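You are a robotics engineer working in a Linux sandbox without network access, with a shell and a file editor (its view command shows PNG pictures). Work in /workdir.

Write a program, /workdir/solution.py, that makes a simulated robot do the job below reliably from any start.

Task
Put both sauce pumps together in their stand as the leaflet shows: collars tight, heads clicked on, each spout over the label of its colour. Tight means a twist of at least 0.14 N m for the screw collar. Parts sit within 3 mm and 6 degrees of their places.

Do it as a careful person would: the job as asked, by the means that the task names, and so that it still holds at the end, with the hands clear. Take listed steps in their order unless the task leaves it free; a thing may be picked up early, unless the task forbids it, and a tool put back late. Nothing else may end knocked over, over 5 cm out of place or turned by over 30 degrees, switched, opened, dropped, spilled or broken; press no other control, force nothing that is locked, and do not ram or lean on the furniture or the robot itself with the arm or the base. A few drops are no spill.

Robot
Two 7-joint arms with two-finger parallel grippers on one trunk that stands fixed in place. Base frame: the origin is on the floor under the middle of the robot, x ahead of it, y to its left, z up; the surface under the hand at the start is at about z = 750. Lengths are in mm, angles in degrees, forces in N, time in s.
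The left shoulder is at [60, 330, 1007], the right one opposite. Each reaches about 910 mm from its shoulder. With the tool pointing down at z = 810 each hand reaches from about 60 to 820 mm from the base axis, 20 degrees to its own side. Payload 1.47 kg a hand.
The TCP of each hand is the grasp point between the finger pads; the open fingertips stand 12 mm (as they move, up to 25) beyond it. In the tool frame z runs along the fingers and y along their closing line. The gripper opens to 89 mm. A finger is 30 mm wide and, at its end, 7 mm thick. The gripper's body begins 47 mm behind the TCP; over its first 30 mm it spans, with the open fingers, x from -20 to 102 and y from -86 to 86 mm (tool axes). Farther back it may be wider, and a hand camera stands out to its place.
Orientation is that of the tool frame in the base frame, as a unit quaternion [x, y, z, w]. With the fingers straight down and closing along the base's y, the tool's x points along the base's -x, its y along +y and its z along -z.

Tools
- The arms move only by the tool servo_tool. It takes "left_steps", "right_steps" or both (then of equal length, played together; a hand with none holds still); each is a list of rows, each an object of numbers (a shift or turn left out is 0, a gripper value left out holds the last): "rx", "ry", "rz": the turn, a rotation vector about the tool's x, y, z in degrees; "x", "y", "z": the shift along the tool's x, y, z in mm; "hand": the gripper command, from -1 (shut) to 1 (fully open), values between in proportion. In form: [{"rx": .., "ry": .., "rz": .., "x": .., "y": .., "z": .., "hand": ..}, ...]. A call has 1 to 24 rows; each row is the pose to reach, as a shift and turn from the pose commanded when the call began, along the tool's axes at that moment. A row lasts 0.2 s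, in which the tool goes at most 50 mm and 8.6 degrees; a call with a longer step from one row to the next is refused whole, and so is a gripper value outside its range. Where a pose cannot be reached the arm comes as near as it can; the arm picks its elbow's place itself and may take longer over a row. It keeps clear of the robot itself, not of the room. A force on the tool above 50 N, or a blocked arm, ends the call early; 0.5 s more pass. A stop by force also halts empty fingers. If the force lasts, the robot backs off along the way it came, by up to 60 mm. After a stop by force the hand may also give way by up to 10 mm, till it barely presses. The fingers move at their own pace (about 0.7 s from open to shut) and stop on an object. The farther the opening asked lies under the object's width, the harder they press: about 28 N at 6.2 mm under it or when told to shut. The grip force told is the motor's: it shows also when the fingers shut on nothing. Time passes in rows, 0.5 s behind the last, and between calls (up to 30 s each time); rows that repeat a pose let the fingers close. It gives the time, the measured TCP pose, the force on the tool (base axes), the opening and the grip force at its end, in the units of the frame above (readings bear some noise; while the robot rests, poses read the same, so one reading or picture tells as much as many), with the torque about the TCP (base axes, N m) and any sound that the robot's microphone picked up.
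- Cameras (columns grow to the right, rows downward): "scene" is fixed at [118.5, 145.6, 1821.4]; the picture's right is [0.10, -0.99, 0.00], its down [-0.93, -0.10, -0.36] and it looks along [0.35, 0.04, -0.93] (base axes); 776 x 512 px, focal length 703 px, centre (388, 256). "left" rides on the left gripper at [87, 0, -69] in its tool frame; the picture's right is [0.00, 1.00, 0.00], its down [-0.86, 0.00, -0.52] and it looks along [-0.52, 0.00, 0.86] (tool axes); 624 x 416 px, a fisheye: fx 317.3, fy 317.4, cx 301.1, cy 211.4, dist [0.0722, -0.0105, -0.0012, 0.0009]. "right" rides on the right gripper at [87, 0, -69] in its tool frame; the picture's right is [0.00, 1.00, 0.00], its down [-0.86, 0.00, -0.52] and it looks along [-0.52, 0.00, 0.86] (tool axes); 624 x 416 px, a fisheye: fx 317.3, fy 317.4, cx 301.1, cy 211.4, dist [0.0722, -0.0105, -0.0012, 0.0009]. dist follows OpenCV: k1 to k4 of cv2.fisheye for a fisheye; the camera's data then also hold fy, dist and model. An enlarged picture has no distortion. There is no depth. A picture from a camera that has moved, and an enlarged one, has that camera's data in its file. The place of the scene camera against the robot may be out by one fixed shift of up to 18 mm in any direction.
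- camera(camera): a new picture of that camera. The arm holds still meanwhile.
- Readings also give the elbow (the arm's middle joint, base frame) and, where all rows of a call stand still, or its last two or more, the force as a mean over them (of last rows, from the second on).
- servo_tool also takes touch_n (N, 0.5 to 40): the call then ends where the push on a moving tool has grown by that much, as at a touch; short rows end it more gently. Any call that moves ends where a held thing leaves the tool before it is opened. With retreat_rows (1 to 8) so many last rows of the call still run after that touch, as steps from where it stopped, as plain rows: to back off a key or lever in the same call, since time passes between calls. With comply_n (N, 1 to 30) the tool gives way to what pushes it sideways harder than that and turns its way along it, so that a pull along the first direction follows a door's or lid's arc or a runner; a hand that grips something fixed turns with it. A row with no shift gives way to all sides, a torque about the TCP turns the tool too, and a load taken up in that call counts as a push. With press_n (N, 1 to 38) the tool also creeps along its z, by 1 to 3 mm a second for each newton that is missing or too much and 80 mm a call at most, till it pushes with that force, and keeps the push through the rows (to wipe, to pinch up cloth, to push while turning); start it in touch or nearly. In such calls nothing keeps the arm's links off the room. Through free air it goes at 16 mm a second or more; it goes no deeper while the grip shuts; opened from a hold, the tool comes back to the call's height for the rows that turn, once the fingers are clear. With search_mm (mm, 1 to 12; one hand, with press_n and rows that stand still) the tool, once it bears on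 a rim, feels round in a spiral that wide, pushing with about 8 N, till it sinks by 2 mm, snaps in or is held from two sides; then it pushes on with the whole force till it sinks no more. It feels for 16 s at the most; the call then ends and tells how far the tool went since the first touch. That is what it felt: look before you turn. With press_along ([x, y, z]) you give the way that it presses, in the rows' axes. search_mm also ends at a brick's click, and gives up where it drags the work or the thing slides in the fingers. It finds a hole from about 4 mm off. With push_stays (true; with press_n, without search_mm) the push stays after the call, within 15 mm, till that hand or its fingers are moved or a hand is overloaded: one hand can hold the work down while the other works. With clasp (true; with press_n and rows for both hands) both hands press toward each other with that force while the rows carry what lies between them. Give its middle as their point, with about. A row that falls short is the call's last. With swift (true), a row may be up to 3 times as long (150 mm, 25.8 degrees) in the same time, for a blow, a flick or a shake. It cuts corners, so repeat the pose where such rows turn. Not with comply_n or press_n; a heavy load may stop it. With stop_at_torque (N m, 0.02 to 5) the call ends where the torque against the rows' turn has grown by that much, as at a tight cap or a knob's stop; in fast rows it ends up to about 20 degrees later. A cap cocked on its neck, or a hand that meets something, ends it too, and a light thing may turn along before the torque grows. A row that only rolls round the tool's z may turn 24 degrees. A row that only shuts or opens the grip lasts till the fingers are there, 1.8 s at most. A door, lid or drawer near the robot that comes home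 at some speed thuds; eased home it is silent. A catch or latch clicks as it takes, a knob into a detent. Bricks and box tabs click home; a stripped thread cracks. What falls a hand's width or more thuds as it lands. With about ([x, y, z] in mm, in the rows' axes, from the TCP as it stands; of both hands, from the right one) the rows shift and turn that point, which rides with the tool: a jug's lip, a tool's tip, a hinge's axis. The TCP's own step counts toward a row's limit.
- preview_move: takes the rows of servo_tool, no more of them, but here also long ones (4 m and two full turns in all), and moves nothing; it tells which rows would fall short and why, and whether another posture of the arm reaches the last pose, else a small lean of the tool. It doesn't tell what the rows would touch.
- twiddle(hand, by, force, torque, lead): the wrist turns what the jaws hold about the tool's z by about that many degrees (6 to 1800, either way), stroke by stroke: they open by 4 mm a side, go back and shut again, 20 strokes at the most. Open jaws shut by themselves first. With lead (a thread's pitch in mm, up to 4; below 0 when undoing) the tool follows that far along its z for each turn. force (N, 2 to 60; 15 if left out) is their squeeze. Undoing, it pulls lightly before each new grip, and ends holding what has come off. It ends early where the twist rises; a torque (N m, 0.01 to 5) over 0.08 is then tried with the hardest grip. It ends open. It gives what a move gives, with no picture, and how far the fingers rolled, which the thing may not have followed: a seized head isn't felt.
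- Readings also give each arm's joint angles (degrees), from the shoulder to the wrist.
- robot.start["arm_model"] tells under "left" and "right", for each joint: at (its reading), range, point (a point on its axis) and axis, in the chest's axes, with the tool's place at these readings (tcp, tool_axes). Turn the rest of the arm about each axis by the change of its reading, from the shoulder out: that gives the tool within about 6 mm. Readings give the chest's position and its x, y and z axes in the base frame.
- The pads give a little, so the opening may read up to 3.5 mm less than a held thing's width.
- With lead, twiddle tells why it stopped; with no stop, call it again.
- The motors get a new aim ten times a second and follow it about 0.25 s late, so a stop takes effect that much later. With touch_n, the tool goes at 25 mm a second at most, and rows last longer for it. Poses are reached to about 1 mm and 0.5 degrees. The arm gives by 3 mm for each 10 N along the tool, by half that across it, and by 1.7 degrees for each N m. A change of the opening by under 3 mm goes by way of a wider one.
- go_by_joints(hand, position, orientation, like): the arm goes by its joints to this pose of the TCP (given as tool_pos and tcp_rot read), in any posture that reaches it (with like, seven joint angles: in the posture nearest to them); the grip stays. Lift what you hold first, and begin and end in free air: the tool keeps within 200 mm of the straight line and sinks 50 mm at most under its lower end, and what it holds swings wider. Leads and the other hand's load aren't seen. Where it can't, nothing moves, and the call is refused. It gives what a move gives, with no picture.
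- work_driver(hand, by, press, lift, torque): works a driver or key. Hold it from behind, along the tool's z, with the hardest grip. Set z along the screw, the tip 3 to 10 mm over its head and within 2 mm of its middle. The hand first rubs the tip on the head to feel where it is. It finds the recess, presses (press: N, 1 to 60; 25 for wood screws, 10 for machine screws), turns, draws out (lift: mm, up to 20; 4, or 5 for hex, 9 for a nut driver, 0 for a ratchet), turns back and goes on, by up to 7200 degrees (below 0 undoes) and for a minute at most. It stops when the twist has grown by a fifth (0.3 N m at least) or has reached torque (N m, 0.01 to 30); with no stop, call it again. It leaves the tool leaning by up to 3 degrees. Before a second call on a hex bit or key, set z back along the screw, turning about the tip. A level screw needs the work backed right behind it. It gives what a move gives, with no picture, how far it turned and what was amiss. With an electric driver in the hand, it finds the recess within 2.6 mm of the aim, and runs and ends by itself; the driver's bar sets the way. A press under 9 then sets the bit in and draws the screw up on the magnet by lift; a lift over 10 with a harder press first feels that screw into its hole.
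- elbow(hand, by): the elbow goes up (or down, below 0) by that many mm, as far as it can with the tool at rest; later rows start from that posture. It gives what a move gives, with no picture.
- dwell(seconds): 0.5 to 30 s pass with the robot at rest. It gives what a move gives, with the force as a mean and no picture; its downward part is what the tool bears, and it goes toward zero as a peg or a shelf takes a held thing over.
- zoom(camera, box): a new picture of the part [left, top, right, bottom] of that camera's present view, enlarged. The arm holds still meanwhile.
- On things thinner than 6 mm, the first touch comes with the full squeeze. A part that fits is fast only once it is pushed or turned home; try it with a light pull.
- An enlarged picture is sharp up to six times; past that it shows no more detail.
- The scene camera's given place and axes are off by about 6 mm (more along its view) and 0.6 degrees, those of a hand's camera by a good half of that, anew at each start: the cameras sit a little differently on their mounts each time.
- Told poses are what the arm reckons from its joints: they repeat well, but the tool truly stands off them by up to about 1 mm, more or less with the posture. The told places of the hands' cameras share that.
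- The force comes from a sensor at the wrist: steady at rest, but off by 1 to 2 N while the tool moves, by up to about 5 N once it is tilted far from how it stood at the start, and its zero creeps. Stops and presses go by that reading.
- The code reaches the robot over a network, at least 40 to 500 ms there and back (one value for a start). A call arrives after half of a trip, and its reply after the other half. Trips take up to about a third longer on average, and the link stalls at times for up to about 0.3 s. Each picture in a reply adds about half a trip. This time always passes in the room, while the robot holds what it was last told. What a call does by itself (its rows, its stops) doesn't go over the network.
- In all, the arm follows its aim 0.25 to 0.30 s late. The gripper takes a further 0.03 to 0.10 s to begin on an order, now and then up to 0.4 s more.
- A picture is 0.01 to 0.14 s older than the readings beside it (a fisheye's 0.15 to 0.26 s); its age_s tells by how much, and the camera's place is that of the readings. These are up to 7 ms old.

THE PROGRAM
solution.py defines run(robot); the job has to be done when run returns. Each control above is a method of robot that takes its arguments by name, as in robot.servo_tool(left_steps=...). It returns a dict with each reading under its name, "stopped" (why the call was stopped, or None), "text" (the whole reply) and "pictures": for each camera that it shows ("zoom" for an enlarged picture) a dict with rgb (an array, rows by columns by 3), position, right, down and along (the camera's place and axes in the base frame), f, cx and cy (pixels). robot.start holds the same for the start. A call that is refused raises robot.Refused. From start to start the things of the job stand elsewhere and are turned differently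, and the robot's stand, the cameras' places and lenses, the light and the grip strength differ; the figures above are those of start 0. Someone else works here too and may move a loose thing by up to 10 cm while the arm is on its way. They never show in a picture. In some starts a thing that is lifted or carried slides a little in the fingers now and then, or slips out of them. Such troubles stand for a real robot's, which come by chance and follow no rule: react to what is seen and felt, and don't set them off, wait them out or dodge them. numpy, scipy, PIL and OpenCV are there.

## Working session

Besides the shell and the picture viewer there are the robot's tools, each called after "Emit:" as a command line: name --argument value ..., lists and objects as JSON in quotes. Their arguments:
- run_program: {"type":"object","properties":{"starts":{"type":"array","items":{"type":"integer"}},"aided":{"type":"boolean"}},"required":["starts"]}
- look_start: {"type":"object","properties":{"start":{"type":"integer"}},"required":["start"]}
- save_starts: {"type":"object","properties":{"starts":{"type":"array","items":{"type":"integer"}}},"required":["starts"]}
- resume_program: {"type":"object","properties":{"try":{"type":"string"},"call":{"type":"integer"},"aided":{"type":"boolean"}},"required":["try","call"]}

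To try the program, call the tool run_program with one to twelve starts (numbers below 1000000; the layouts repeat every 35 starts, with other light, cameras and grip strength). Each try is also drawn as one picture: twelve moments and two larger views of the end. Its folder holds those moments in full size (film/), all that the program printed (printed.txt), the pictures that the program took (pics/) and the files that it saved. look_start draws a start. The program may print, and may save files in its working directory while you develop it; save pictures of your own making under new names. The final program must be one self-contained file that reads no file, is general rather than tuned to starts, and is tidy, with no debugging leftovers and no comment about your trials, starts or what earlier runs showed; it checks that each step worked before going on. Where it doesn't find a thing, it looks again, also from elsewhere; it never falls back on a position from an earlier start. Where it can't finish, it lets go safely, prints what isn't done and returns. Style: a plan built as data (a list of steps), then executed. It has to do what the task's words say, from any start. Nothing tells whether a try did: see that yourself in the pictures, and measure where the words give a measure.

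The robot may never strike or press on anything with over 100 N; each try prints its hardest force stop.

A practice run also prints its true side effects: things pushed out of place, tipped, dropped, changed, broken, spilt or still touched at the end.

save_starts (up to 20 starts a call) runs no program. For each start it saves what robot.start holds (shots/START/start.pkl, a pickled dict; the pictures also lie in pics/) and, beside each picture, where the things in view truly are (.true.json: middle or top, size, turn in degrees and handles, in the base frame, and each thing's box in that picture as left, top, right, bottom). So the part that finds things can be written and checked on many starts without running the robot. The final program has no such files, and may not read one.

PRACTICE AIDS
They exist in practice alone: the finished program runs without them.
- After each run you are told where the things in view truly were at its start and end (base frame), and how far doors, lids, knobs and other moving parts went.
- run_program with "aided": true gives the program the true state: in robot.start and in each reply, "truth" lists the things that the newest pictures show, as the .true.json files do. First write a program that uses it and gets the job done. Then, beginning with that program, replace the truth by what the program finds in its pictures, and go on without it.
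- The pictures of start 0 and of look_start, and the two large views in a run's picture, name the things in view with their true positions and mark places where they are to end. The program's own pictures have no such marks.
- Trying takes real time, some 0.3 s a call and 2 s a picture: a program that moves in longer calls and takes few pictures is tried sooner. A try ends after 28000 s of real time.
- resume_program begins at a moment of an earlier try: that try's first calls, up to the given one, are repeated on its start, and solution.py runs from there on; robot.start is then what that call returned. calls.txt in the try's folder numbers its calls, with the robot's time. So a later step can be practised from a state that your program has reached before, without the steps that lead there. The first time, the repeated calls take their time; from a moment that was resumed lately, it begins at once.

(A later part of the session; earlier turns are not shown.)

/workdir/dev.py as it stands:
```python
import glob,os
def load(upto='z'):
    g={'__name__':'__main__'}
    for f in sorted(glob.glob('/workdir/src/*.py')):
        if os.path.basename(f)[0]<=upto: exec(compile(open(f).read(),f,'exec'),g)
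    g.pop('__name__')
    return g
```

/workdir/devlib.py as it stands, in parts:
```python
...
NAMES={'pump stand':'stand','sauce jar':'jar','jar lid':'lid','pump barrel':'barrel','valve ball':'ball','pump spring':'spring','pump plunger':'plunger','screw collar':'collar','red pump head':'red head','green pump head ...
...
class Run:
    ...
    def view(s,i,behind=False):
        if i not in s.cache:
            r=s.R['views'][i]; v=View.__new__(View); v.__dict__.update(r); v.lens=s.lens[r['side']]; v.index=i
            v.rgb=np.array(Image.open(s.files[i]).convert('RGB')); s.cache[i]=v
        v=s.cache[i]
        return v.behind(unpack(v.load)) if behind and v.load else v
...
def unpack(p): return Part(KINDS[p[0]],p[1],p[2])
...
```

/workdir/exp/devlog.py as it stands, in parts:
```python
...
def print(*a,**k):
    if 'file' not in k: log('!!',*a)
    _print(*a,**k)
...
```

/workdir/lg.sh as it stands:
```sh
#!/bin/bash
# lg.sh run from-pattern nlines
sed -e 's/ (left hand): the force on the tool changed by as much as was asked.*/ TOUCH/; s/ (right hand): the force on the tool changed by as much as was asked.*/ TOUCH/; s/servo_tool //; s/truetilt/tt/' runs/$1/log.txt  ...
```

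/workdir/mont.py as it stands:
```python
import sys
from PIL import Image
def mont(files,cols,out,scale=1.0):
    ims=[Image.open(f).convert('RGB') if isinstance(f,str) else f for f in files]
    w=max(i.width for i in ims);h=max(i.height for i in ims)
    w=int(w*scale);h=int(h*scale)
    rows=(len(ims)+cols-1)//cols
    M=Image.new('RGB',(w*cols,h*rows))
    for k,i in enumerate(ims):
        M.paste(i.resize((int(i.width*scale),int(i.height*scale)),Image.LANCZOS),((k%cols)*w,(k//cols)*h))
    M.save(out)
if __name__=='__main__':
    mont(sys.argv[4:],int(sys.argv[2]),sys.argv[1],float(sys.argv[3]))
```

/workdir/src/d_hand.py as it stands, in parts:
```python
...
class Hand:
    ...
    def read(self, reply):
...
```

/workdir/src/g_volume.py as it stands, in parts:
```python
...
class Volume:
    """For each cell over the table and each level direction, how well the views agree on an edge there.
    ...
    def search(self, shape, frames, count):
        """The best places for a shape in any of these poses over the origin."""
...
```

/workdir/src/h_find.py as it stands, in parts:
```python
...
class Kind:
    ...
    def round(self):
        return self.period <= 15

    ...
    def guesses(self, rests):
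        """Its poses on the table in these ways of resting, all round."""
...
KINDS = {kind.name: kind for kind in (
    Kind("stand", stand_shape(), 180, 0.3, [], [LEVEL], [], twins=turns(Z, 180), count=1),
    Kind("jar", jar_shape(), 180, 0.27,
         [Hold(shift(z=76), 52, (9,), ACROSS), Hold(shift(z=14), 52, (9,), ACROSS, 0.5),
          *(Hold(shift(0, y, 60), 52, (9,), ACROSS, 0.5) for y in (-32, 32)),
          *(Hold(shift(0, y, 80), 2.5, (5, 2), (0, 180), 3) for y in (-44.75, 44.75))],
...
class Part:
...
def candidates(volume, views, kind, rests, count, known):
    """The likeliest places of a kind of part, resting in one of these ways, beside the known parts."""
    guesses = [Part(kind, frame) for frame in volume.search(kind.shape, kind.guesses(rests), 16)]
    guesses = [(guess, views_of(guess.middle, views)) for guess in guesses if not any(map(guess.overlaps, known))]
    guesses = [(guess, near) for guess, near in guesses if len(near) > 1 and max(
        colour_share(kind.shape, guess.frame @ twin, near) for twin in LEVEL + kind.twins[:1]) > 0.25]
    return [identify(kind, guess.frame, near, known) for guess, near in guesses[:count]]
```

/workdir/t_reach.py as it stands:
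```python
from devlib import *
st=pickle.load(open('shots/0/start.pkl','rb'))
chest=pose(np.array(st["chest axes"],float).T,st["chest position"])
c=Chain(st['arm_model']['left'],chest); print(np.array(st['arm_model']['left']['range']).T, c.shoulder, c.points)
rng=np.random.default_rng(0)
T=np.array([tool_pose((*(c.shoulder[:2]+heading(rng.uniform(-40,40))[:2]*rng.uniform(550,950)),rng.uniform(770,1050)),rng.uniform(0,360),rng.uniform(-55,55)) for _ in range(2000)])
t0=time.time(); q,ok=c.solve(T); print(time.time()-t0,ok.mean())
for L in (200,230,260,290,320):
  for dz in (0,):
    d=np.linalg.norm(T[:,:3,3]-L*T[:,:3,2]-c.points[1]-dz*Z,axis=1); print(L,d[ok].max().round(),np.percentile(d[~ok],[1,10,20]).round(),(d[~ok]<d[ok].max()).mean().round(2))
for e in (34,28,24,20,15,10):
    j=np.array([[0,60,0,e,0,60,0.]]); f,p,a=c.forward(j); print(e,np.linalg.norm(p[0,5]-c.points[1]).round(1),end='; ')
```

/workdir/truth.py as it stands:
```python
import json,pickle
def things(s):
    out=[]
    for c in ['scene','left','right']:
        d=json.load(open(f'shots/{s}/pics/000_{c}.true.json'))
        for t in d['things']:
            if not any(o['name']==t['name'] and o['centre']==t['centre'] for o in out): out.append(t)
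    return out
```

```bash
cd /workdir; grep -h "pick jar\|!!\|set_down\|insert jar\|== fit the jar\|== fit the lid of the red" runs/019_start14/log.txt | cut -c1-220; echo; for s in 20 21 9; do grep -h "pick jar\|!!\|insert jar" runs/019_start$s/log.txt | cut -c1-220; echo; done; grep -h "slipped" runs/01[78]*/log.txt | cut -c1-200
```

```text
   190 #77   == fit the jar of the red pump
   190 #77   pick jar [466.9 596.4 801.3] t0 cost 2.9 left tilt 0 yaw 2 tip [-0. -0. 67.] w52.0
   211 #88   insert jar red [615.3 279.9 758. ]
   218 #93   !! While trying to fit the jar of the red pump: the jar does not lie in the fingers as it should.
   218 #93   set_down [466.  596.4 756.8] tilt 0
   219 #94   !! While trying to fit the jar of the red pump: the jar slipped out of the fingers.
   268 #124  pick jar [753.4 522.  798.3] t11 cost 3.2 left tilt 32 yaw 58 tip [-0.   4.5 68.2] w52.0
   287 #136  insert jar red [615.5 279.8 758. ]
   344 #180  !! While trying to fit the jar of the red pump: the jar did not go in.
   344 #180  set_down [745.8 526.1 754.1] tilt 11
   358 #189  pick jar [745.8 526.1 794. ] t0 cost 0.9 left tilt 15 yaw 65 tip [-0.   2.3 67.3] w52.0
   363 #194  !! While trying to fit the jar of the red pump: the jar is not where it was thought to be.
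   454 #230  pick jar [755.2 523.2 798.7] t11 cost 3.5 left tilt 32 yaw 59 tip [ 0.   4.5 68.2] w52.0
   492 #241  insert jar red [615.7 280.2 758. ]
   512 #255  == fit the jar of the green pump
   512 #255  !! While trying to fit the jar of the green pump: no jar is in sight that can be taken.
   778 #361  !! While trying to fit the jar of the green pump: no jar is in sight that can be taken.
  1212 #528  !! While trying to fit the jar of the green pump: no jar is in sight that can be taken.
  1448 #632  pick jar [875.4 591.3 784.5] t90 cost 13.2 left tilt 45 yaw 7 tip [  7.8 -44.8  80.7] w2.5
  1472 #639  !! While trying to fit the jar of the green pump: the jar is not where it was thought to be.
  1545 #680  !! While trying to fit the jar of the green pump: no jar is in sight that can be taken.
  1567 #682  !! Not done: fit the jar of the green pump; fit the lid of the red pump; fit the lid of the green pump; fit the barrel of the red pump; fit the barrel of the green pump; fit the ball of the red pump; fit the

   288 #117  pick jar [258.7 710.7 801.7] t0 cost 0.5 left tilt 0 yaw 142 tip [-0. -0. 67.] w52.0
   329 #130  insert jar red [344.7 427.  758. ]
   349 #144  pick jar [832.7 278.9 796.8] t173 cost 26.4 left tilt 47 yaw 48 tip [ 0.  10.6 16.1] w52.0
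   361 #153  !! While trying to fit the jar of the green pump: the jar is not where it was thought to be.
   447 #187  !! While trying to fit the jar of the green pump: no jar is in sight that can be taken.
   572 #249  pick jar [ 21.4 729.  800.5] t0 cost 0.5 left tilt 0 yaw 85 tip [ 0.  0. 67.] w52.0
   590 #260  insert jar green [399. 501. 758.]
  1428 #703  !! While trying to see that the red spout is over its label: the collar is not where it was thought to be.
  1485 #742  !! Both pumps are put together.

   428 #169  pick jar [601.2 454.1 800.9] t1 cost 0.3 left tilt 1 yaw -3 tip [-0.  0. 67.] w52.0
   460 #180  insert jar red [416.9 273.8 758. ]
   489 #193  pick jar [692.1 553.2 797.6] t12 cost 8.9 left tilt 3 yaw 6 tip [ 1.3 44.7 75.2] w2.5
   532 #217  pick jar [591.4 452.8 800.6] t0 cost 0.2 left tilt 0 yaw -90 tip [-0. -0. 67.] w52.0
   555 #229  insert jar green [508.1 263.  758. ]
  1138 #510  !! While trying to fit the plunger of the green pump: no plunger is in sight that can be taken.
  1681 #711  !! While trying to fit the head of the red pump: row 3 steps farther than a row can; nothing moved.
  1863 #804  !! While trying to see that the red spout is over its label: the collar is not where it was thought to be.
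  1914 #835  !! While trying to see that the red spout is over its label: the collar is not where it was thought to be.
  1967 #866  !! While trying to see that the red spout is over its label: the collar is not where it was thought to be.
  2017 #897  !! While trying to see that the red spout is over its label: the collar is not where it was thought to be.
  2072 #928  !! While trying to see that the red spout is over its label: the collar is not where it was thought to be.
  2123 #959  !! While trying to see that the red spout is over its label: the collar is not where it was thought to be.
  2174 #990  !! While trying to see that the red spout is over its label: the collar is not where it was thought to be.
  2227 #1021 !! While trying to see that the red spout is over its label: the collar is not where it was thought to be.
  2234 #1023 !! Not done: see that the red spout is over its label; see that the green spout is over its label

   158 #73   pick jar [629.  361.5 801.3] t0 cost 0.9 left tilt 0 yaw 42 tip [-0. -0. 67.] w52.0
   174 #81   !! While trying to fit the jar of the red pump: the jar is not where it was thought to be.
   210 #105  pick jar [549.2 401.1 801.4] t0 cost 1.5 left tilt 0 yaw 44 tip [ 0.  0. 67.] w52.0
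   227 #116  insert jar red [555.1 127.1 758. ]
   247 #130  pick jar [424.8 461.4 801.4] t0 cost 4.6 left tilt 0 yaw -14 tip [-0. 11. 67.] w52.0
   266 #142  insert jar green [550.8  35.6 758. ]
  1190 #596  !! Both pumps are put together.

   995 #450  !! While trying to fit the spring of the green pump: the spring slipped out of the fingers.
   770 #281  !! While trying to fit the jar of the green pump: the jar slipped out of the fingers.
```

```bash
cd /workdir; ./lg.sh 019_start14 "== fit the jar of the red" 40; ./lg.sh 019_start14 "pick jar .875" 14; grep -B22 -A10 "jar slipped" runs/018*/log.txt | cut -c1-220 | grep -v '\] gap [0-9.]* \[\]$' | tail -34
```

```text
 190 #77 == fit the jar of the red pump
 190 #77 pick jar [466.9 596.4 801.3] t0 cost 2.9 left tilt 0 yaw 2 tip [-0. -0. 67.] w52.0
 198 #81 fit3 v24 jar b=3.16 d=[-0.9 -0.3 -0.4] r=[0. 0. 0.2] tilt 0.1 err [ 0. -0.9 -1.1] tt 0
 203 #84 fit4 v25 jar b=2.75 d=[-0.1 0.2 -0.1] r=[0. 0.1 0. ] tilt 0.1 err [-0.1 -0.7 -1.2] tt 0
 211 #88 gap 52.1 sq 19.8
 211 #88 insert jar red [615.3 279.9 758. ]
 218 #93 fit5 v26 held jar b=0.30 d=[-2.9 1.5 1.7] r=[ 1.4 10.3 -1.9] tilt 10.2 err [-3.1 1.2 17.7] tt 0
 218 #93 !! While trying to fit the jar of the red pump: the jar does not lie in the fingers as it should.
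 218 #93 set_down [466. 596.4 756.8] tilt 0
 219 #94 !! While trying to fit the jar of the red pump: the jar slipped out of the fingers.
 222 #96 look_round [615.3 279.4 978.8]
 258 #118 fit6 v33 closer jar b=0.81>0.13 at [506.7 346.9 796.8] tilt 90 err [-124.3 -70.1 2.8] tt 105
 268 #124 fit7 v35 closer jar b=0.80>0.21 at [531.4 415.9 806.1] tilt 0 err [-99.6 -1.1 12.1] tt 105
 268 #124 scene2 5 views: gh:2.8 rh:2.7 bar:2.7 col:2.2 bal:2.1 jar:2.4(t11) plu:2.0 col:2.3(t22) plu:1.9 spr:1.8 spr:1.8 bar:1.9(t61) lid:2.4 lid:1.0(t9) bal:1.6 missing {'jar': 1}
 268 #124 pick jar [753.4 522. 798.3] t11 cost 3.2 left tilt 32 yaw 58 tip [-0. 4.5 68.2] w52.0
 274 #129 fit8 v36 jar b=3.09 d=[-0.2 0.4 -0.6] r=[-0.4 -0. 0.1] tilt 10.7 err [ 1.2 -0.6 -0.3] tt 11
 279 #132 fit9 v37 jar b=2.90 d=[ 0. 0.1 -0.3] r=[0. 0. 0.] tilt 10.8 err [ 1.2 -0.5 -0.6] tt 11
 287 #136 gap 52.1 sq 19.7
 287 #136 insert jar red [615.5 279.8 758. ]
 294 #141 fit10 v38 held jar b=1.36 d=[-0.3 -0. 0.1] r=[-0.1 0.3 0.1] tilt 0.3 err [ 0.4 -0.2 -0.6] tt 1
 294 #141 fit11 v38 stand b=2.29 d=[ 0.2 1. -0.1] r=[0. 0. 0.1] tilt 0.0 err [ 0.6 -0.1 -0.1] tt 0
 297 #144 fit12 v39 held jar b=1.58 d=[-2. 0.5 1.4] r=[-0.4 3.3 -1. ] tilt 2.9 err [-1.3 -0.2 -0.1] tt 0
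 297 #144 fit13 v39 stand b=2.29 d=[ 0.1 -0.5 -0.2] r=[ 0. 0. -0.1] tilt 0.0 err [ 0.7 -0.6 -0.2] tt 0
 301 #146 . [608.9 280.1 882. ] F [-0.4 -0.2 0.3] gap 52.1 ['stopped in row 7 : TOUCH']
 304 #148 . [610.9 279.2 882.3] F [0.1 0.2 1.1] gap 52.1 ['stopped in row 6 : TOUCH']
 307 #150 . [608.4 279.5 881.8] F [0. 0.1 1. ] gap 52.1 ['stopped in row 6 : TOUCH']
 309 #152 . [609.2 279.8 883.4] F [ 0.2 0.4 -0.3] gap 52.1 ['stopped in row 4 : TOUCH']
 312 #154 . [608.5 279.6 882.1] F [-0.4 0.1 0.7] gap 52.1 ['stopped in row 6 : TOUCH']
 315 #156 . [611.5 280.1 881.9] F [ 0.4 -1.9 0.2] gap 52.1 ['stopped in row 6 : TOUCH']
 317 #158 . [606.8 279.6 884. ] F [-0.3 2.2 0.6] gap 52.1 ['stopped in row 4 : TOUCH']
 321 #163 fit14 v40 held jar b=1.71 d=[0.3 0. 0.6] r=[ 0.3 -0.3 -0.2] tilt 0.5 err [-0.7 0.4 0.8] tt 3
 321 #163 fit15 v40 stand b=2.10 d=[ 0. 0.3 -0. ] r=[0. 0. 0.1] tilt 0.0 err [ 0.7 -0.3 -0. ] tt 0
 325 #166 fit16 v41 held jar b=1.45 d=[-0.2 0. -0.3] r=[ 0.1 0.2 -0. ] tilt 0.1 err [-1.2 0.4 0.2] tt 3
 325 #166 fit17 v41 stand b=2.14 d=[ 0. -0.6 -0.1] r=[ 0. 0. -0.] tilt 0.0 err [ 0.7 -0.9 -0.1] tt 0
 329 #168 . [609. 279.8 882. ] F [-0.3 0. 0.6] gap 52.1 ['stopped in row 7 : TOUCH']
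 331 #170 . [610.2 279. 882.5] F [0.3 0.6 0.2] gap 52.1 ['stopped in row 5 : TOUCH']
 333 #172 . [607. 278.5 885.2] F [-0.6 -0.1 0.9] gap 52.1 ['stopped in row 3 : TOUCH']
 336 #174 . [609. 277.3 885.7] F [0.1 0.5 0.3] gap 52.1 ['stopped in row 4 : TOUCH']
 339 #176 . [608.9 280.9 882.5] F [0.1 0.1 0.6] gap 52.1 ['stopped in row 7 : TOUCH']
 341 #178 . [611.3 279. 884.4] F [-0.3 0.1 -0.1] gap 52.1 ['stopped in row 4 : TOUCH']
 344 #180 . [606.7 278.3 885.6] F [-0.2 0.1 1.1] gap 52.1 ['stopped in row 5 : TOUCH']
 1448 #632 pick jar [875.4 591.3 784.5] t90 cost 13.2 left tilt 45 yaw 7 tip [ 7.8 -44.8 80.7] w2.5
 1467 #636 fit49 v174 jar b=1.51 d=[-1.7 -2.6 11.9] r=[-1.4 1.4 -0. ] tilt 88.6 err [242.7 171.7 2.4] tt 105
 1472 #639 fit50 v175 jar b=0.88 d=[-0.6 0.5 1.8] r=[-0.6 1.1 -0.3] tilt 87.4 err [242.2 172.2 4.1] tt 105
 1472 #639 !! While trying to fit the jar of the green pump: the jar is not where it was thought to be.
 1475 #641 look_round [873.7 588.7 796.4]
 1512 #663 fit51 v182 closer lid b=0.71>0.79 at [751.4 822.4 782. ] tilt 9 err [132.4 449.4 18. ] tt 6
 1530 #673 fit52 v184 closer lid b=0.60>0.05 at [941. 378.5 756.9] tilt 1 err [322. 5.5 -7.1] tt 6
 1545 #680 fit53 v186 closer jar b=0.60>1.33 at [825.8 354.9 790.9] tilt 98 err [194.8 -62.1 -3.1] tt 105
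 1545 #680 scene10 5 views: gh:2.6 rh:2.4 bar:2.0 col:2.4 bal:2.1 plu:1.9 col:2.1(t22) plu:2.0 spr:1.7 spr:1.6 bar:1.7(t62) lid:2.3 bal:2.2 jar:1.3(t98) missing {'lid': 1}
 1545 #680 !! While trying to fit the jar of the green pump: no jar is in sight that can be taken.
 1567 #682 !! Not done: fit the jar of the green pump; fit the lid of the red pump; fit the lid of the green pump; fit the barrel of the red pump; fit the barrel of the green pump; fit the ball of t
runs/018_start2/log.txt-   482 #164  install jar red misfit [ 0.8  0.1 -1.4  0.1  0.1  0.1]
runs/018_start2/log.txt-   482 #164  == fit the jar of the green pump
runs/018_start2/log.txt-   482 #164  pick jar [533.7 -37.1 780.3] t91 cost 14.5 left tilt 46 yaw 178 tip [  7.8 -44.8  80.7] w2.5
runs/018_start2/log.txt-   493 #170    fit15 v48 jar b=1.24 d=[-0.2  0.6 -0.1] r=[-0.6 -0.6 -0.3] tilt 91.2 err [-127.4 -286.5  -21.8] truetilt 0
runs/018_start2/log.txt-   502 #173    fit16 v49 jar b=0.91 d=[-0.3  0.   0. ] r=[ 0.1 -0.2 -0. ] tilt 91.4 err [-127.7 -286.5  -21.8] truetilt 0
runs/018_start2/log.txt-   502 #173  !! While trying to fit the jar of the green pump: the jar is not where it was thought to be.
runs/018_start2/log.txt-   507 #175  look_round [533.6 -36.5 780.2]
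runs/018_start2/log.txt-   570 #200    fit17 v56 closer jar b=1.13 at [632.8 158.2 773.4] tilt 91 err [-28.2 -91.8 -28.6] truetilt 0
runs/018_start2/log.txt-   584 #206    fit18 v58 closer jar b=0.92 at [533.  -34.7 782.5] tilt 85 err [-128.  -284.7  -19.5] truetilt 0
runs/018_start2/log.txt-   584 #206    scene3 5 views: lid:2.6 bal:2.4 lid:2.3 rh:2.3 gh:2.4 col:2.0 plu:2.0 plu:1.9(t95) bar:2.1(t87) bal:2.3 spr:2.1 col:1.8(t14) bar:1.5 spr:1.4 missing {'jar': 1}
runs/018_start2/log.txt-   584 #206  !! While trying to fit the jar of the green pump: no jar is in sight that can be taken.
runs/018_start2/log.txt-   739 #268  fit19 v77 closer jar b=2.62 at [729.8 575.5 799.5] tilt 8 err [ 0.8 -0.5 -0.5] truetilt 8
runs/018_start2/log.txt-   739 #268  scene4 17 views: lid:2.6 bal:2.1 lid:2.6 rh:2.4 gh:2.3 col:2.0 plu:1.9 plu:1.9(t95) bar:1.4(t88) bal:2.5 spr:1.6 col:1.5(t14) bar:1.4 spr:1.4 jar:2.6(t8) missing {}
runs/018_start2/log.txt-   739 #268  pick jar [729.8 575.5 799.5] t8 cost 3.5 left tilt 12 yaw 40 tip [ -0.  -34.3  51.3] w52.0
runs/018_start2/log.txt-   748 #272    fit20 v78 jar b=2.48 d=[-0.7 -0.4 -1. ] r=[ 0.4 -0.3 -0.1] tilt 7.6 err [ 0.1 -0.9 -1.5] truetilt 8
runs/018_start2/log.txt-   755 #275    fit21 v79 jar b=2.30 d=[-0.1 -0.2  0.3] r=[-0.3  0.  -0. ] tilt 7.9 err [ 0.  -1.1 -1.2] truetilt 8
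runs/018_start2/log.txt-   765 #279    gap 52.1 sq 24.4
runs/018_start2/log.txt-   765 #279  insert jar green [649.6 158.8 758. ]
runs/018_start2/log.txt-   770 #281    . servo_tool [761.3 407.3 960.8] F [ 1.3  0.6 -1.4] gap 0.0 ['heard: thud', 'stopped in row 9 : the held thing left the tool']
runs/018_start2/log.txt:   770 #281  !! While trying to fit the jar of the green pump: the jar slipped out of the fingers.
runs/018_start2/log.txt-   774 #283  look_round [761.3 407.3 960.8]
runs/018_start2/log.txt-   820 #305    fit22 v86 closer jar b=0.49 at [651.4 163.6 805.9] tilt 0 err [ -9.6 -86.4   3.9] truetilt 0
runs/018_start2/log.txt-   839 #311    fit23 v88 closer jar b=0.26 at [904.7 306.5 798.6] tilt 5 err [ 120.7 -112.5   16.6] truetilt 93
runs/018_start2/log.txt-   860 #317    fit24 v90 closer jar b=2.86 at [784.4 418.6 781. ] tilt 93 err [ 0.4 -0.4 -1. ] truetilt 93
runs/018_start2/log.txt-   860 #317    scene5 5 views: bal:2.1 lid:2.6 rh:2.4 gh:2.3 col:2.0 plu:1.9 plu:1.9(t95) bar:1.4(t88) bal:2.5 spr:1.6 col:1.5(t14) bar:1.4 spr:1.4 lid:2.9 jar:2.9(t93) missing {}
runs/018_start2/log.txt-   860 #317  !! While trying to fit the jar of the green pump: no jar is in sight that can be taken.
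runs/018_start2/log.txt-   984 #372  scene6 17 views: bal:2.1 lid:2.4 rh:2.4 gh:2.4 col:2.2 plu:2.0 plu:1.8(t95) bar:1.5(t88) bal:2.2 spr:1.9 col:1.7(t13) bar:1.2 spr:1.5 lid:2.8 jar:3.4(t93) missing {}
runs/018_start2/log.txt-   984 #372  !! While trying to fit the jar of the green pump: no jar is in sight that can be taken.
runs/018_start2/log.txt-  1109 #424  scene7 17 views: bal:2.2 lid:2.5 rh:2.5 gh:2.5 col:2.1 plu:2.0 plu:1.9(t95) bar:1.5(t88) bal:2.2 spr:1.7 col:1.8(t13) bar:1.4 spr:1.7 lid:2.6 jar:3.3(t93) missing {}
runs/018_start2/log.txt-  1109 #424  !! While trying to fit the jar of the green pump: no jar is in sight that can be taken.
```

View /workdir/runs/019_start14/film.png

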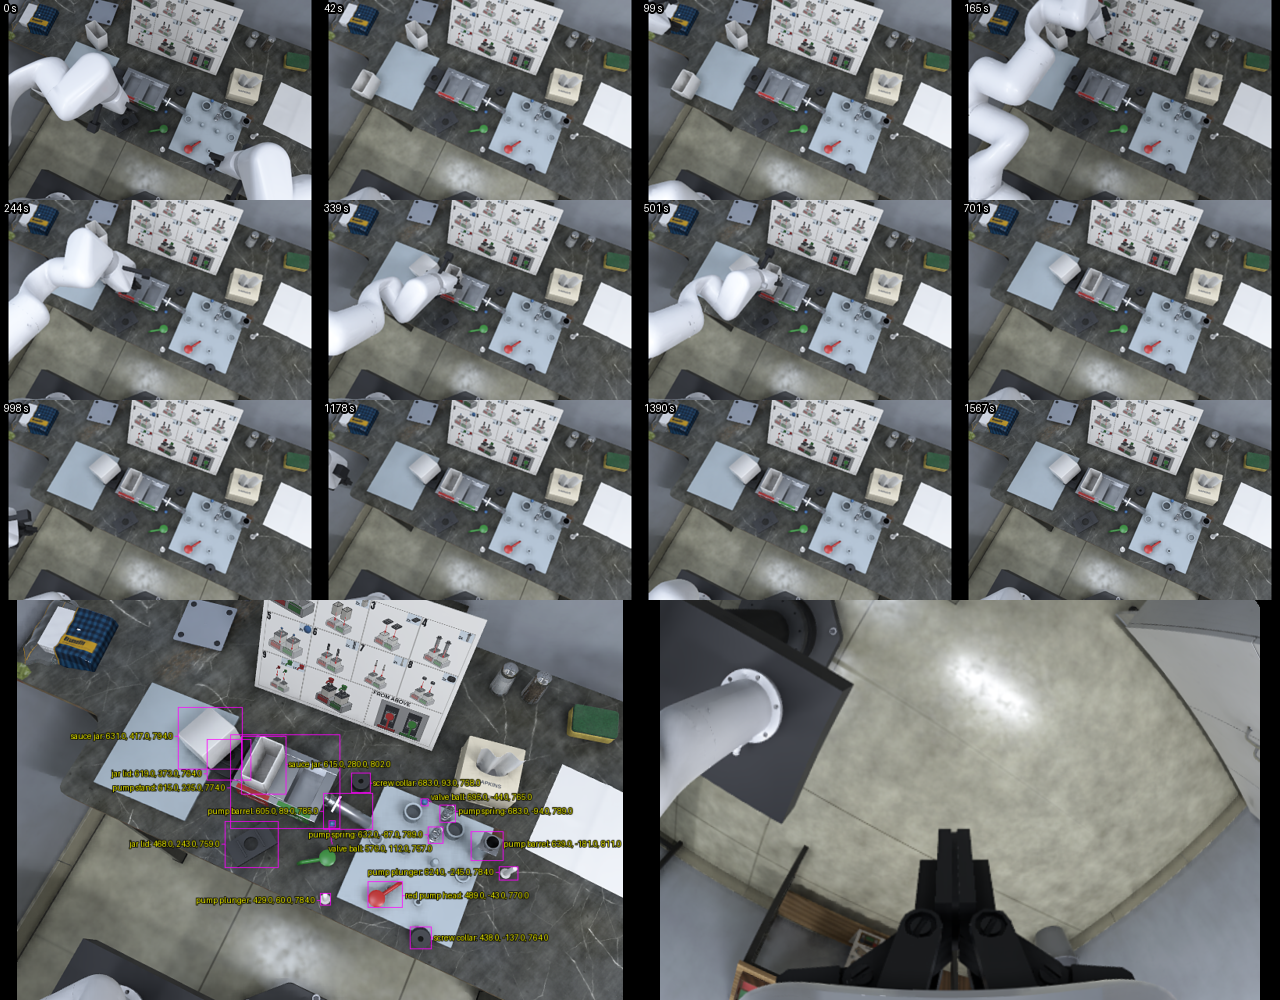

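```bash
cd /workdir; ls runs/*/rec.pkl; python3 t_reach.py; for r in runs/017* runs/018_start{2,4,5,24}; do tail -1 $r/printed.txt | cut -c1-100; done; ./lg.sh 019_start18 "== fit the ball of the green" 30; python3 - <<'E'
from devlib import *
for f in sorted(glob.glob('runs/*/rec.pkl')):
    R=pickle.load(open(f,'rb')); print(f,[len(s['views']) for s in R['scenes']])
E
```

```text
runs/017_start3/rec.pkl
runs/017_start4/rec.pkl
runs/017_start5/rec.pkl
runs/018_start0/rec.pkl
runs/018_start1/rec.pkl
runs/018_start18/rec.pkl
runs/018_start2/rec.pkl
runs/019_start10/rec.pkl
runs/019_start14/rec.pkl
runs/019_start18/rec.pkl
runs/019_start20/rec.pkl
runs/019_start21/rec.pkl
runs/019_start9/rec.pkl
[[-175. -116. -175.   -3. -175.  -95. -175.]
 [ 175.  118.  175.  181.  175.  178.  175.]] [  60.1  330.  1007. ] [[  60.1  330.  1007. ]
 [  60.1  330.  1007. ]
 [   7.4  373.7 1291.9]
 [  53.5  351.7 1303.8]
 [ 366.6  195.5 1273.7]
 [ 366.6  195.5 1273.7]
 [ 434.2  160.7 1176.7]]
0.7127583026885986 0.368
200 734.0 [690. 734. 758.] 0.1
230 722.0 [708. 739. 762.] 0.04
260 721.0 [717. 743. 768.] 0.02
290 733.0 [710. 749. 775.] 0.05
320 751.0 [694. 755. 784.] 0.08
34 645.8; 28 648.2; 24 648.8; 20 648.6; 15 647.3; 10 644.8; sim 1110.0 real 1443 calls 645 views 106
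sim 2911.3 real 3889 calls 1206 views 295
sim 1425.3 real 1807 calls 762 views 123
sim 1125.1 real 2739 calls 426 views 125
 540 #264 == fit the ball of the green pump
 540 #264 pick ball [494.2 -59.3 764.8] t0 cost 5.8 left tilt 0 yaw 60 tip [-3. -5.2 2. ] w14
 551 #270 fit52 v58 ball b=2.60 d=[-0.7 -0.4 0.3] r=[0. 0. 0.] tilt 0.0 err [0.5 0.3 0. ] tt 0
 557 #273 fit53 v59 ball b=2.54 d=[-0. -0.1 0.1] r=[0. 0. 0.] tilt 0.0 err [0.5 0.2 0.2] tt 0
 565 #277 gap 14.0 sq 27.7
 565 #277 insert ball green [499.9 276.6 767.7]
 572 #279 . [500.2 281.7 945.4] F [-1. -0.3 0.4] gap 14.0 ['heard: thud, thud']
 574 #281 fit54 v60 held ball b=2.75 d=[1. 1.3 0.6] r=[0. 0. 0.] tilt 0.3 err [ 1.5 0.6 -0.8] tt 2
 574 #281 fit55 v60 barrel b=2.78 d=[0.9 0.2 0.1] r=[ 0. 0. -0.] tilt 0.7 err [ 2.3 1.3 -0.2] tt 0
 578 #284 fit56 v61 held ball b=2.56 d=[ 0.6 0.1 -0. ] r=[0. 0. 0.] tilt 0.3 err [ 1.5 1. -1.1] tt 2
 578 #284 fit57 v61 barrel b=2.95 d=[ 0.3 -0.1 0.2] r=[ 0. 0. -0.1] tilt 0.7 err [ 2.6 1.1 -0. ] tt 0
 582 #286 let_go foot [501.2 276.9 872. ]
 583 #287 . [499.7 281.5 898.9] F [-0.9 -0.3 0.1] gap 28.0 ['heard: thud']
 585 #288 bore_is_blue green
 593 #293 fit58 v62 barrel b=2.64 d=[-0.9 0.2 -0.1] r=[-0. 0. 0.1] tilt 0.7 err [ 1.7 1.3 -0.1] tt 0
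 593 #293 blue True
 593 #293 install ball green misfit [-0. -0. 0. 0. -0. -0.]
 593 #293 == fit the spring of the red pump
 593 #293 pick spring [435.2 76.5 780.6] t1 cost 1.8 left tilt 1 yaw -120 tip [ 0. 0. 47.] w18.6
 606 #299 fit59 v63 spring b=2.81 d=[ 0.6 -1.3 -0.2] r=[0.2 0.3 0. ] tilt 0.7 err [ 1.8 -0.8 -0.7] tt 0
 612 #302 fit60 v64 spring b=3.79 d=[0.1 0.5 1.1] r=[-0.2 0.3 0. ] tilt 0.4 err [ 1.9 -0.3 0.4] tt 0
 620 #306 gap 18.5 sq 28.0
 620 #306 insert spring red [471. 188.9 774.6]
 631 #311 fit61 v65 held spring b=3.21 d=[ 0.4 0.7 -0.2] r=[ 0.2 -0.4 -0. ] tilt 0.5 err [ 0.2 -0.2 0.9] tt 1
 631 #311 fit62 v65 barrel b=2.39 d=[-1. -0.6 0.1] r=[-0. 0. 0.1] tilt 1.6 err [ 0.8 1.6 -0.3] tt 0
 636 #314 fit63 v66 held spring b=3.10 d=[-0. -0. 0.1] r=[ 0. 0. -0.] tilt 0.1 err [-0. 0.3 0.6] tt 0
 636 #314 fit64 v66 barrel b=2.11 d=[-0.1 0. 0. ] r=[-0.1 0. 0.1] tilt 1.5 err [ 0.6 1.7 -0.2] tt 0
 642 #316 let_go foot [469.4 188.5 827. ]
 645 #318 bore_is_blue red
 651 #323 fit65 v67 barrel b=2.51 d=[ 0.6 0.3 -0. ] r=[-0. 0. -0.] tilt 1.5 err [ 1.3 1.9 -0.3] tt 0
 651 #323 blue False
runs/017_start3/rec.pkl [10, 16]
runs/017_start4/rec.pkl [10, 17, 29, 9, 15, 25, 10, 17, 25, 10, 15, 24, 10, 16, 5, 5, 10, 14, 19, 10, 15, 20, 10, 15, 20, 10, 15, 20]
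runs/017_start5/rec.pkl [10, 18]
runs/018_start0/rec.pkl [10, 18, 5, 5, 5, 5, 5, 5, 5, 5]
runs/018_start1/rec.pkl [10, 19, 5, 5, 5, 5, 5, 5, 21, 22, 21]
runs/018_start18/rec.pkl [10, 17, 27, 14, 27, 15, 27, 14, 26]
runs/018_start2/rec.pkl [10, 18, 27, 5, 17, 5, 17, 17]
runs/019_start10/rec.pkl [10, 18, 5]
runs/019_start14/rec.pkl [10, 18, 5, 5, 19, 25, 17, 26, 17, 25, 5]
runs/019_start18/rec.pkl [10, 17, 5, 15, 28, 5, 5, 5, 5, 5]
runs/019_start20/rec.pkl [10, 15, 22, 5, 16, 5]
runs/019_start21/rec.pkl [10, 17, 29, 18, 5, 5, 5, 5, 5, 5, 5]
runs/019_start9/rec.pkl [10, 18, 5]
```

```bash
cd /workdir; cp -r src src_v4; cat > dev.py <<'E'
import glob,os
def load(upto='z'):
    g={'__name__':'__main__'}
    for f in sorted(glob.glob('/workdir/'+os.environ.get('SRC','src')+'/*.py')):
        if os.path.basename(f)[0]<=upto: exec(compile(open(f).read(),f,'exec'),g)
    g.pop('__name__')
    return g
E
cat > t_recall.py <<'E'
from devlib import *
import resource
SETS=dict(a='017_start3:1 017_start4:2 017_start5:1 018_start0:1 018_start1:1 018_start2:2'.split(),b='019_start10:1 019_start14:1 019_start18:1 019_start20:2 019_start21:2 019_start9:1'.split())
for run in [r for a in sys.argv[1:] for r in SETS.get(a,[a])]:
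    R=Run(run.split(':')[0]); sc=R.R['scenes'][int(run.split(':')[1])]; V=[R.view(i) for i in sc['views']]
    T=[dict(t,name=NAMES[t['name']]) for t in things(int(R.name.split('start')[1])%35) if t['name'] in NAMES]
    if not any(t['name']=='green head' for t in T): T+=[dict(name='green head',centre=unpack(p).middle,tilt=0) for p in sc['loose'] if p[0]=='green head']
    t0=time.time(); vol=Volume(V); t1=time.time(); out=[]; ghosts=[]
    stand=[unpack(sc['stand'])]
    for kind in KINDS.values():
        mine=[t for t in T if t['name']==kind.name]; best=[(0,99)]*len(mine)
        for rests in kind.likely+(kind.unlikely if any(3<t['tilt']<80 or t['tilt']>100 for t in mine) else []):
            peaks=[Part(kind,f) for f in vol.search(kind.shape,kind.guesses(rests),40)]
            hints=candidates(vol,V,kind,rests,kind.count+2,stand if kind.name!='stand' else [])
            for i,t in enumerate(mine):
                rank=min([k for k,p in enumerate(peaks) if np.linalg.norm(p.middle-t['centre'])<12],default=99)
                b=max([h.belief for h in hints if np.linalg.norm(h.middle-t['centre'])<8],default=0)
                best[i]=(max(best[i][0],b),min(best[i][1],rank))
            ghosts+=[(round(h.belief,1),kind.name[:3]) for h in hints if h.belief>.8 and all(np.linalg.norm(h.middle-t['centre'])>15 for t in mine)]
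        out+=[f"{kind.name[:3]}{b:.1f}"+(f"#{r}" if r>1 else '') for b,r in best]
    print(run,f'{t1-t0:.0f}+{time.time()-t1:.0f}s {resource.getrusage(resource.RUSAGE_SELF).ru_maxrss//1024}MB cloud {len(vol.cloud)}',' '.join(out),'G',' '.join(f'{n}{b}' for b,n in sorted(ghosts)[::-1][:5]),flush=True)
    del vol,V,R
E
export OMP_NUM_THREADS=1 OPENBLAS_NUM_THREADS=1; (SRC=src_v4 python3 t_recall.py a > v/rec_a0.txt 2>&1 &) ; SRC=src_v4 python3 t_recall.py b > v/rec_b0.txt 2>&1; sleep 5; cat v/rec_a0.txt v/rec_b0.txt
```

```text
017_start3:1 9+43s 371MB cloud 4085 sta2.1 jar2.2#3 jar2.1 lid2.1 lid2.5 bar1.5 bar1.3 bal1.9 bal2.5 spr1.6 spr1.5 plu1.4#3 plu1.2#2 col1.8 col1.9 red2.5 gre2.4 G red1.9 gre1.8 gre1.7 jar1.6 sta1.2
017_start4:2 17+71s 551MB cloud 6135 sta2.1 jar1.9 jar2.2 lid2.2 lid2.1 bar1.7 bar1.6 bal2.2#4 bal1.9#5 spr0.9 spr0.8 plu1.6 plu1.5 col1.7 col1.9 red2.1 gre2.3#7 G gre1.6 red1.5 gre1.5 col1.3 sta1.2
017_start5:1 10+66s 551MB cloud 3523 sta2.2 jar1.9 jar2.3 lid2.2 lid2.1 bar2.3 bar2.0 bal2.3#3 bal2.4 spr2.5 spr1.8 plu2.0 plu1.7#3 col2.1 col2.2 red2.9 gre2.9 G gre1.9 gre1.9 red1.8 red1.8 col1.5
018_start0:1 12+76s 551MB cloud 4247 sta2.1 jar2.3 jar2.2 lid2.7 lid2.6 bar2.1 bar2.2 bal2.6 bal2.6 spr2.2 spr2.3 plu2.2 plu1.9 col2.3 col2.4 red2.7 gre2.7 G col1.6 col1.6 col1.6 sta1.2 sta1.1
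018_start1:1 13+103s 551MB cloud 3934 sta2.2 jar2.2 jar2.4 lid2.3 lid2.2 bar1.7 bar2.3 bal2.3 bal2.4 spr1.9 spr1.8 plu2.1 plu1.5#3 col2.1 col2.1 red2.6 gre2.5#6 G red1.7 red1.7 jar1.6 jar1.6 col1.5
018_start2:2 19+86s 551MB cloud 5357 sta2.1 jar1.6 jar2.1 lid2.2 lid2.5 bar1.4 bar1.0 bal2.6#3 bal2.4#2 spr1.6 spr1.4 plu2.0 plu1.9 col2.0 col1.7 red2.3 gre2.4 G gre1.8 gre1.8 red1.6 red1.6 jar1.5
019_start10:1 10+51s 377MB cloud 2550 sta2.2 jar2.2#2 jar2.1 lid2.5 lid2.4 bar2.2 bar2.3 bal2.3 bal2.1 spr1.9 spr1.9 plu2.0 plu1.5#3 col2.0 col2.2 red2.6 gre2.7 G red2.0 red1.9 gre1.9 gre1.8 jar1.6
019_start14:1 10+84s 398MB cloud 2866 sta2.2 jar2.4 jar2.7 lid2.4 lid2.4 bar2.7 bar1.7 bal1.8#2 bal2.1#3 spr1.8 spr1.8 plu2.0 plu1.9#2 col2.3 col2.2 red2.7#8 gre2.8 G gre1.9 gre1.9 red1.6 jar1.5 jar1.4
019_start18:1 11+77s 398MB cloud 3979 sta2.1 jar2.3 jar2.1 lid2.5 lid2.1 bar1.9 bar2.1 bal1.4#3 bal2.1#5 spr1.4 spr1.9 plu1.7 plu1.8 col2.4 col2.1 red2.5 gre2.2 G red1.8 red1.7 jar1.6 col1.6 gre1.5
019_start20:2 15+85s 483MB cloud 4879 sta2.2 jar0.0#10 jar2.4 lid2.2 lid1.9 bar2.3 bar2.0 bal2.5 bal2.2#3 spr1.5 spr1.6 plu2.0 plu1.8#3 col2.0 col2.1 red2.5 gre2.4 G red1.7 red1.5 sta1.3 sta1.2 col1.1
019_start21:2 20+116s 554MB cloud 6014 sta2.1 jar2.2 jar2.3 lid2.6 lid2.7 bar1.9 bar1.4 bal2.8#4 bal1.3#9 spr2.2 spr2.3 plu0.0#4 plu1.9 col2.1 col2.2 red1.6 gre2.4 G jar1.8 gre1.6 col1.4 sta1.3 sta1.2
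019_start9:1 13+75s 554MB cloud 4170 sta2.1 jar2.4 jar2.2#2 lid2.1 lid2.3 bar1.3 bar2.0 bal1.8 bal2.1#5 spr1.7 spr1.1 plu2.0 plu1.6#3 col2.0 col2.1 red2.4 gre2.5#5 G red2.0 red1.7 gre1.7 gre1.4 col1.2
```

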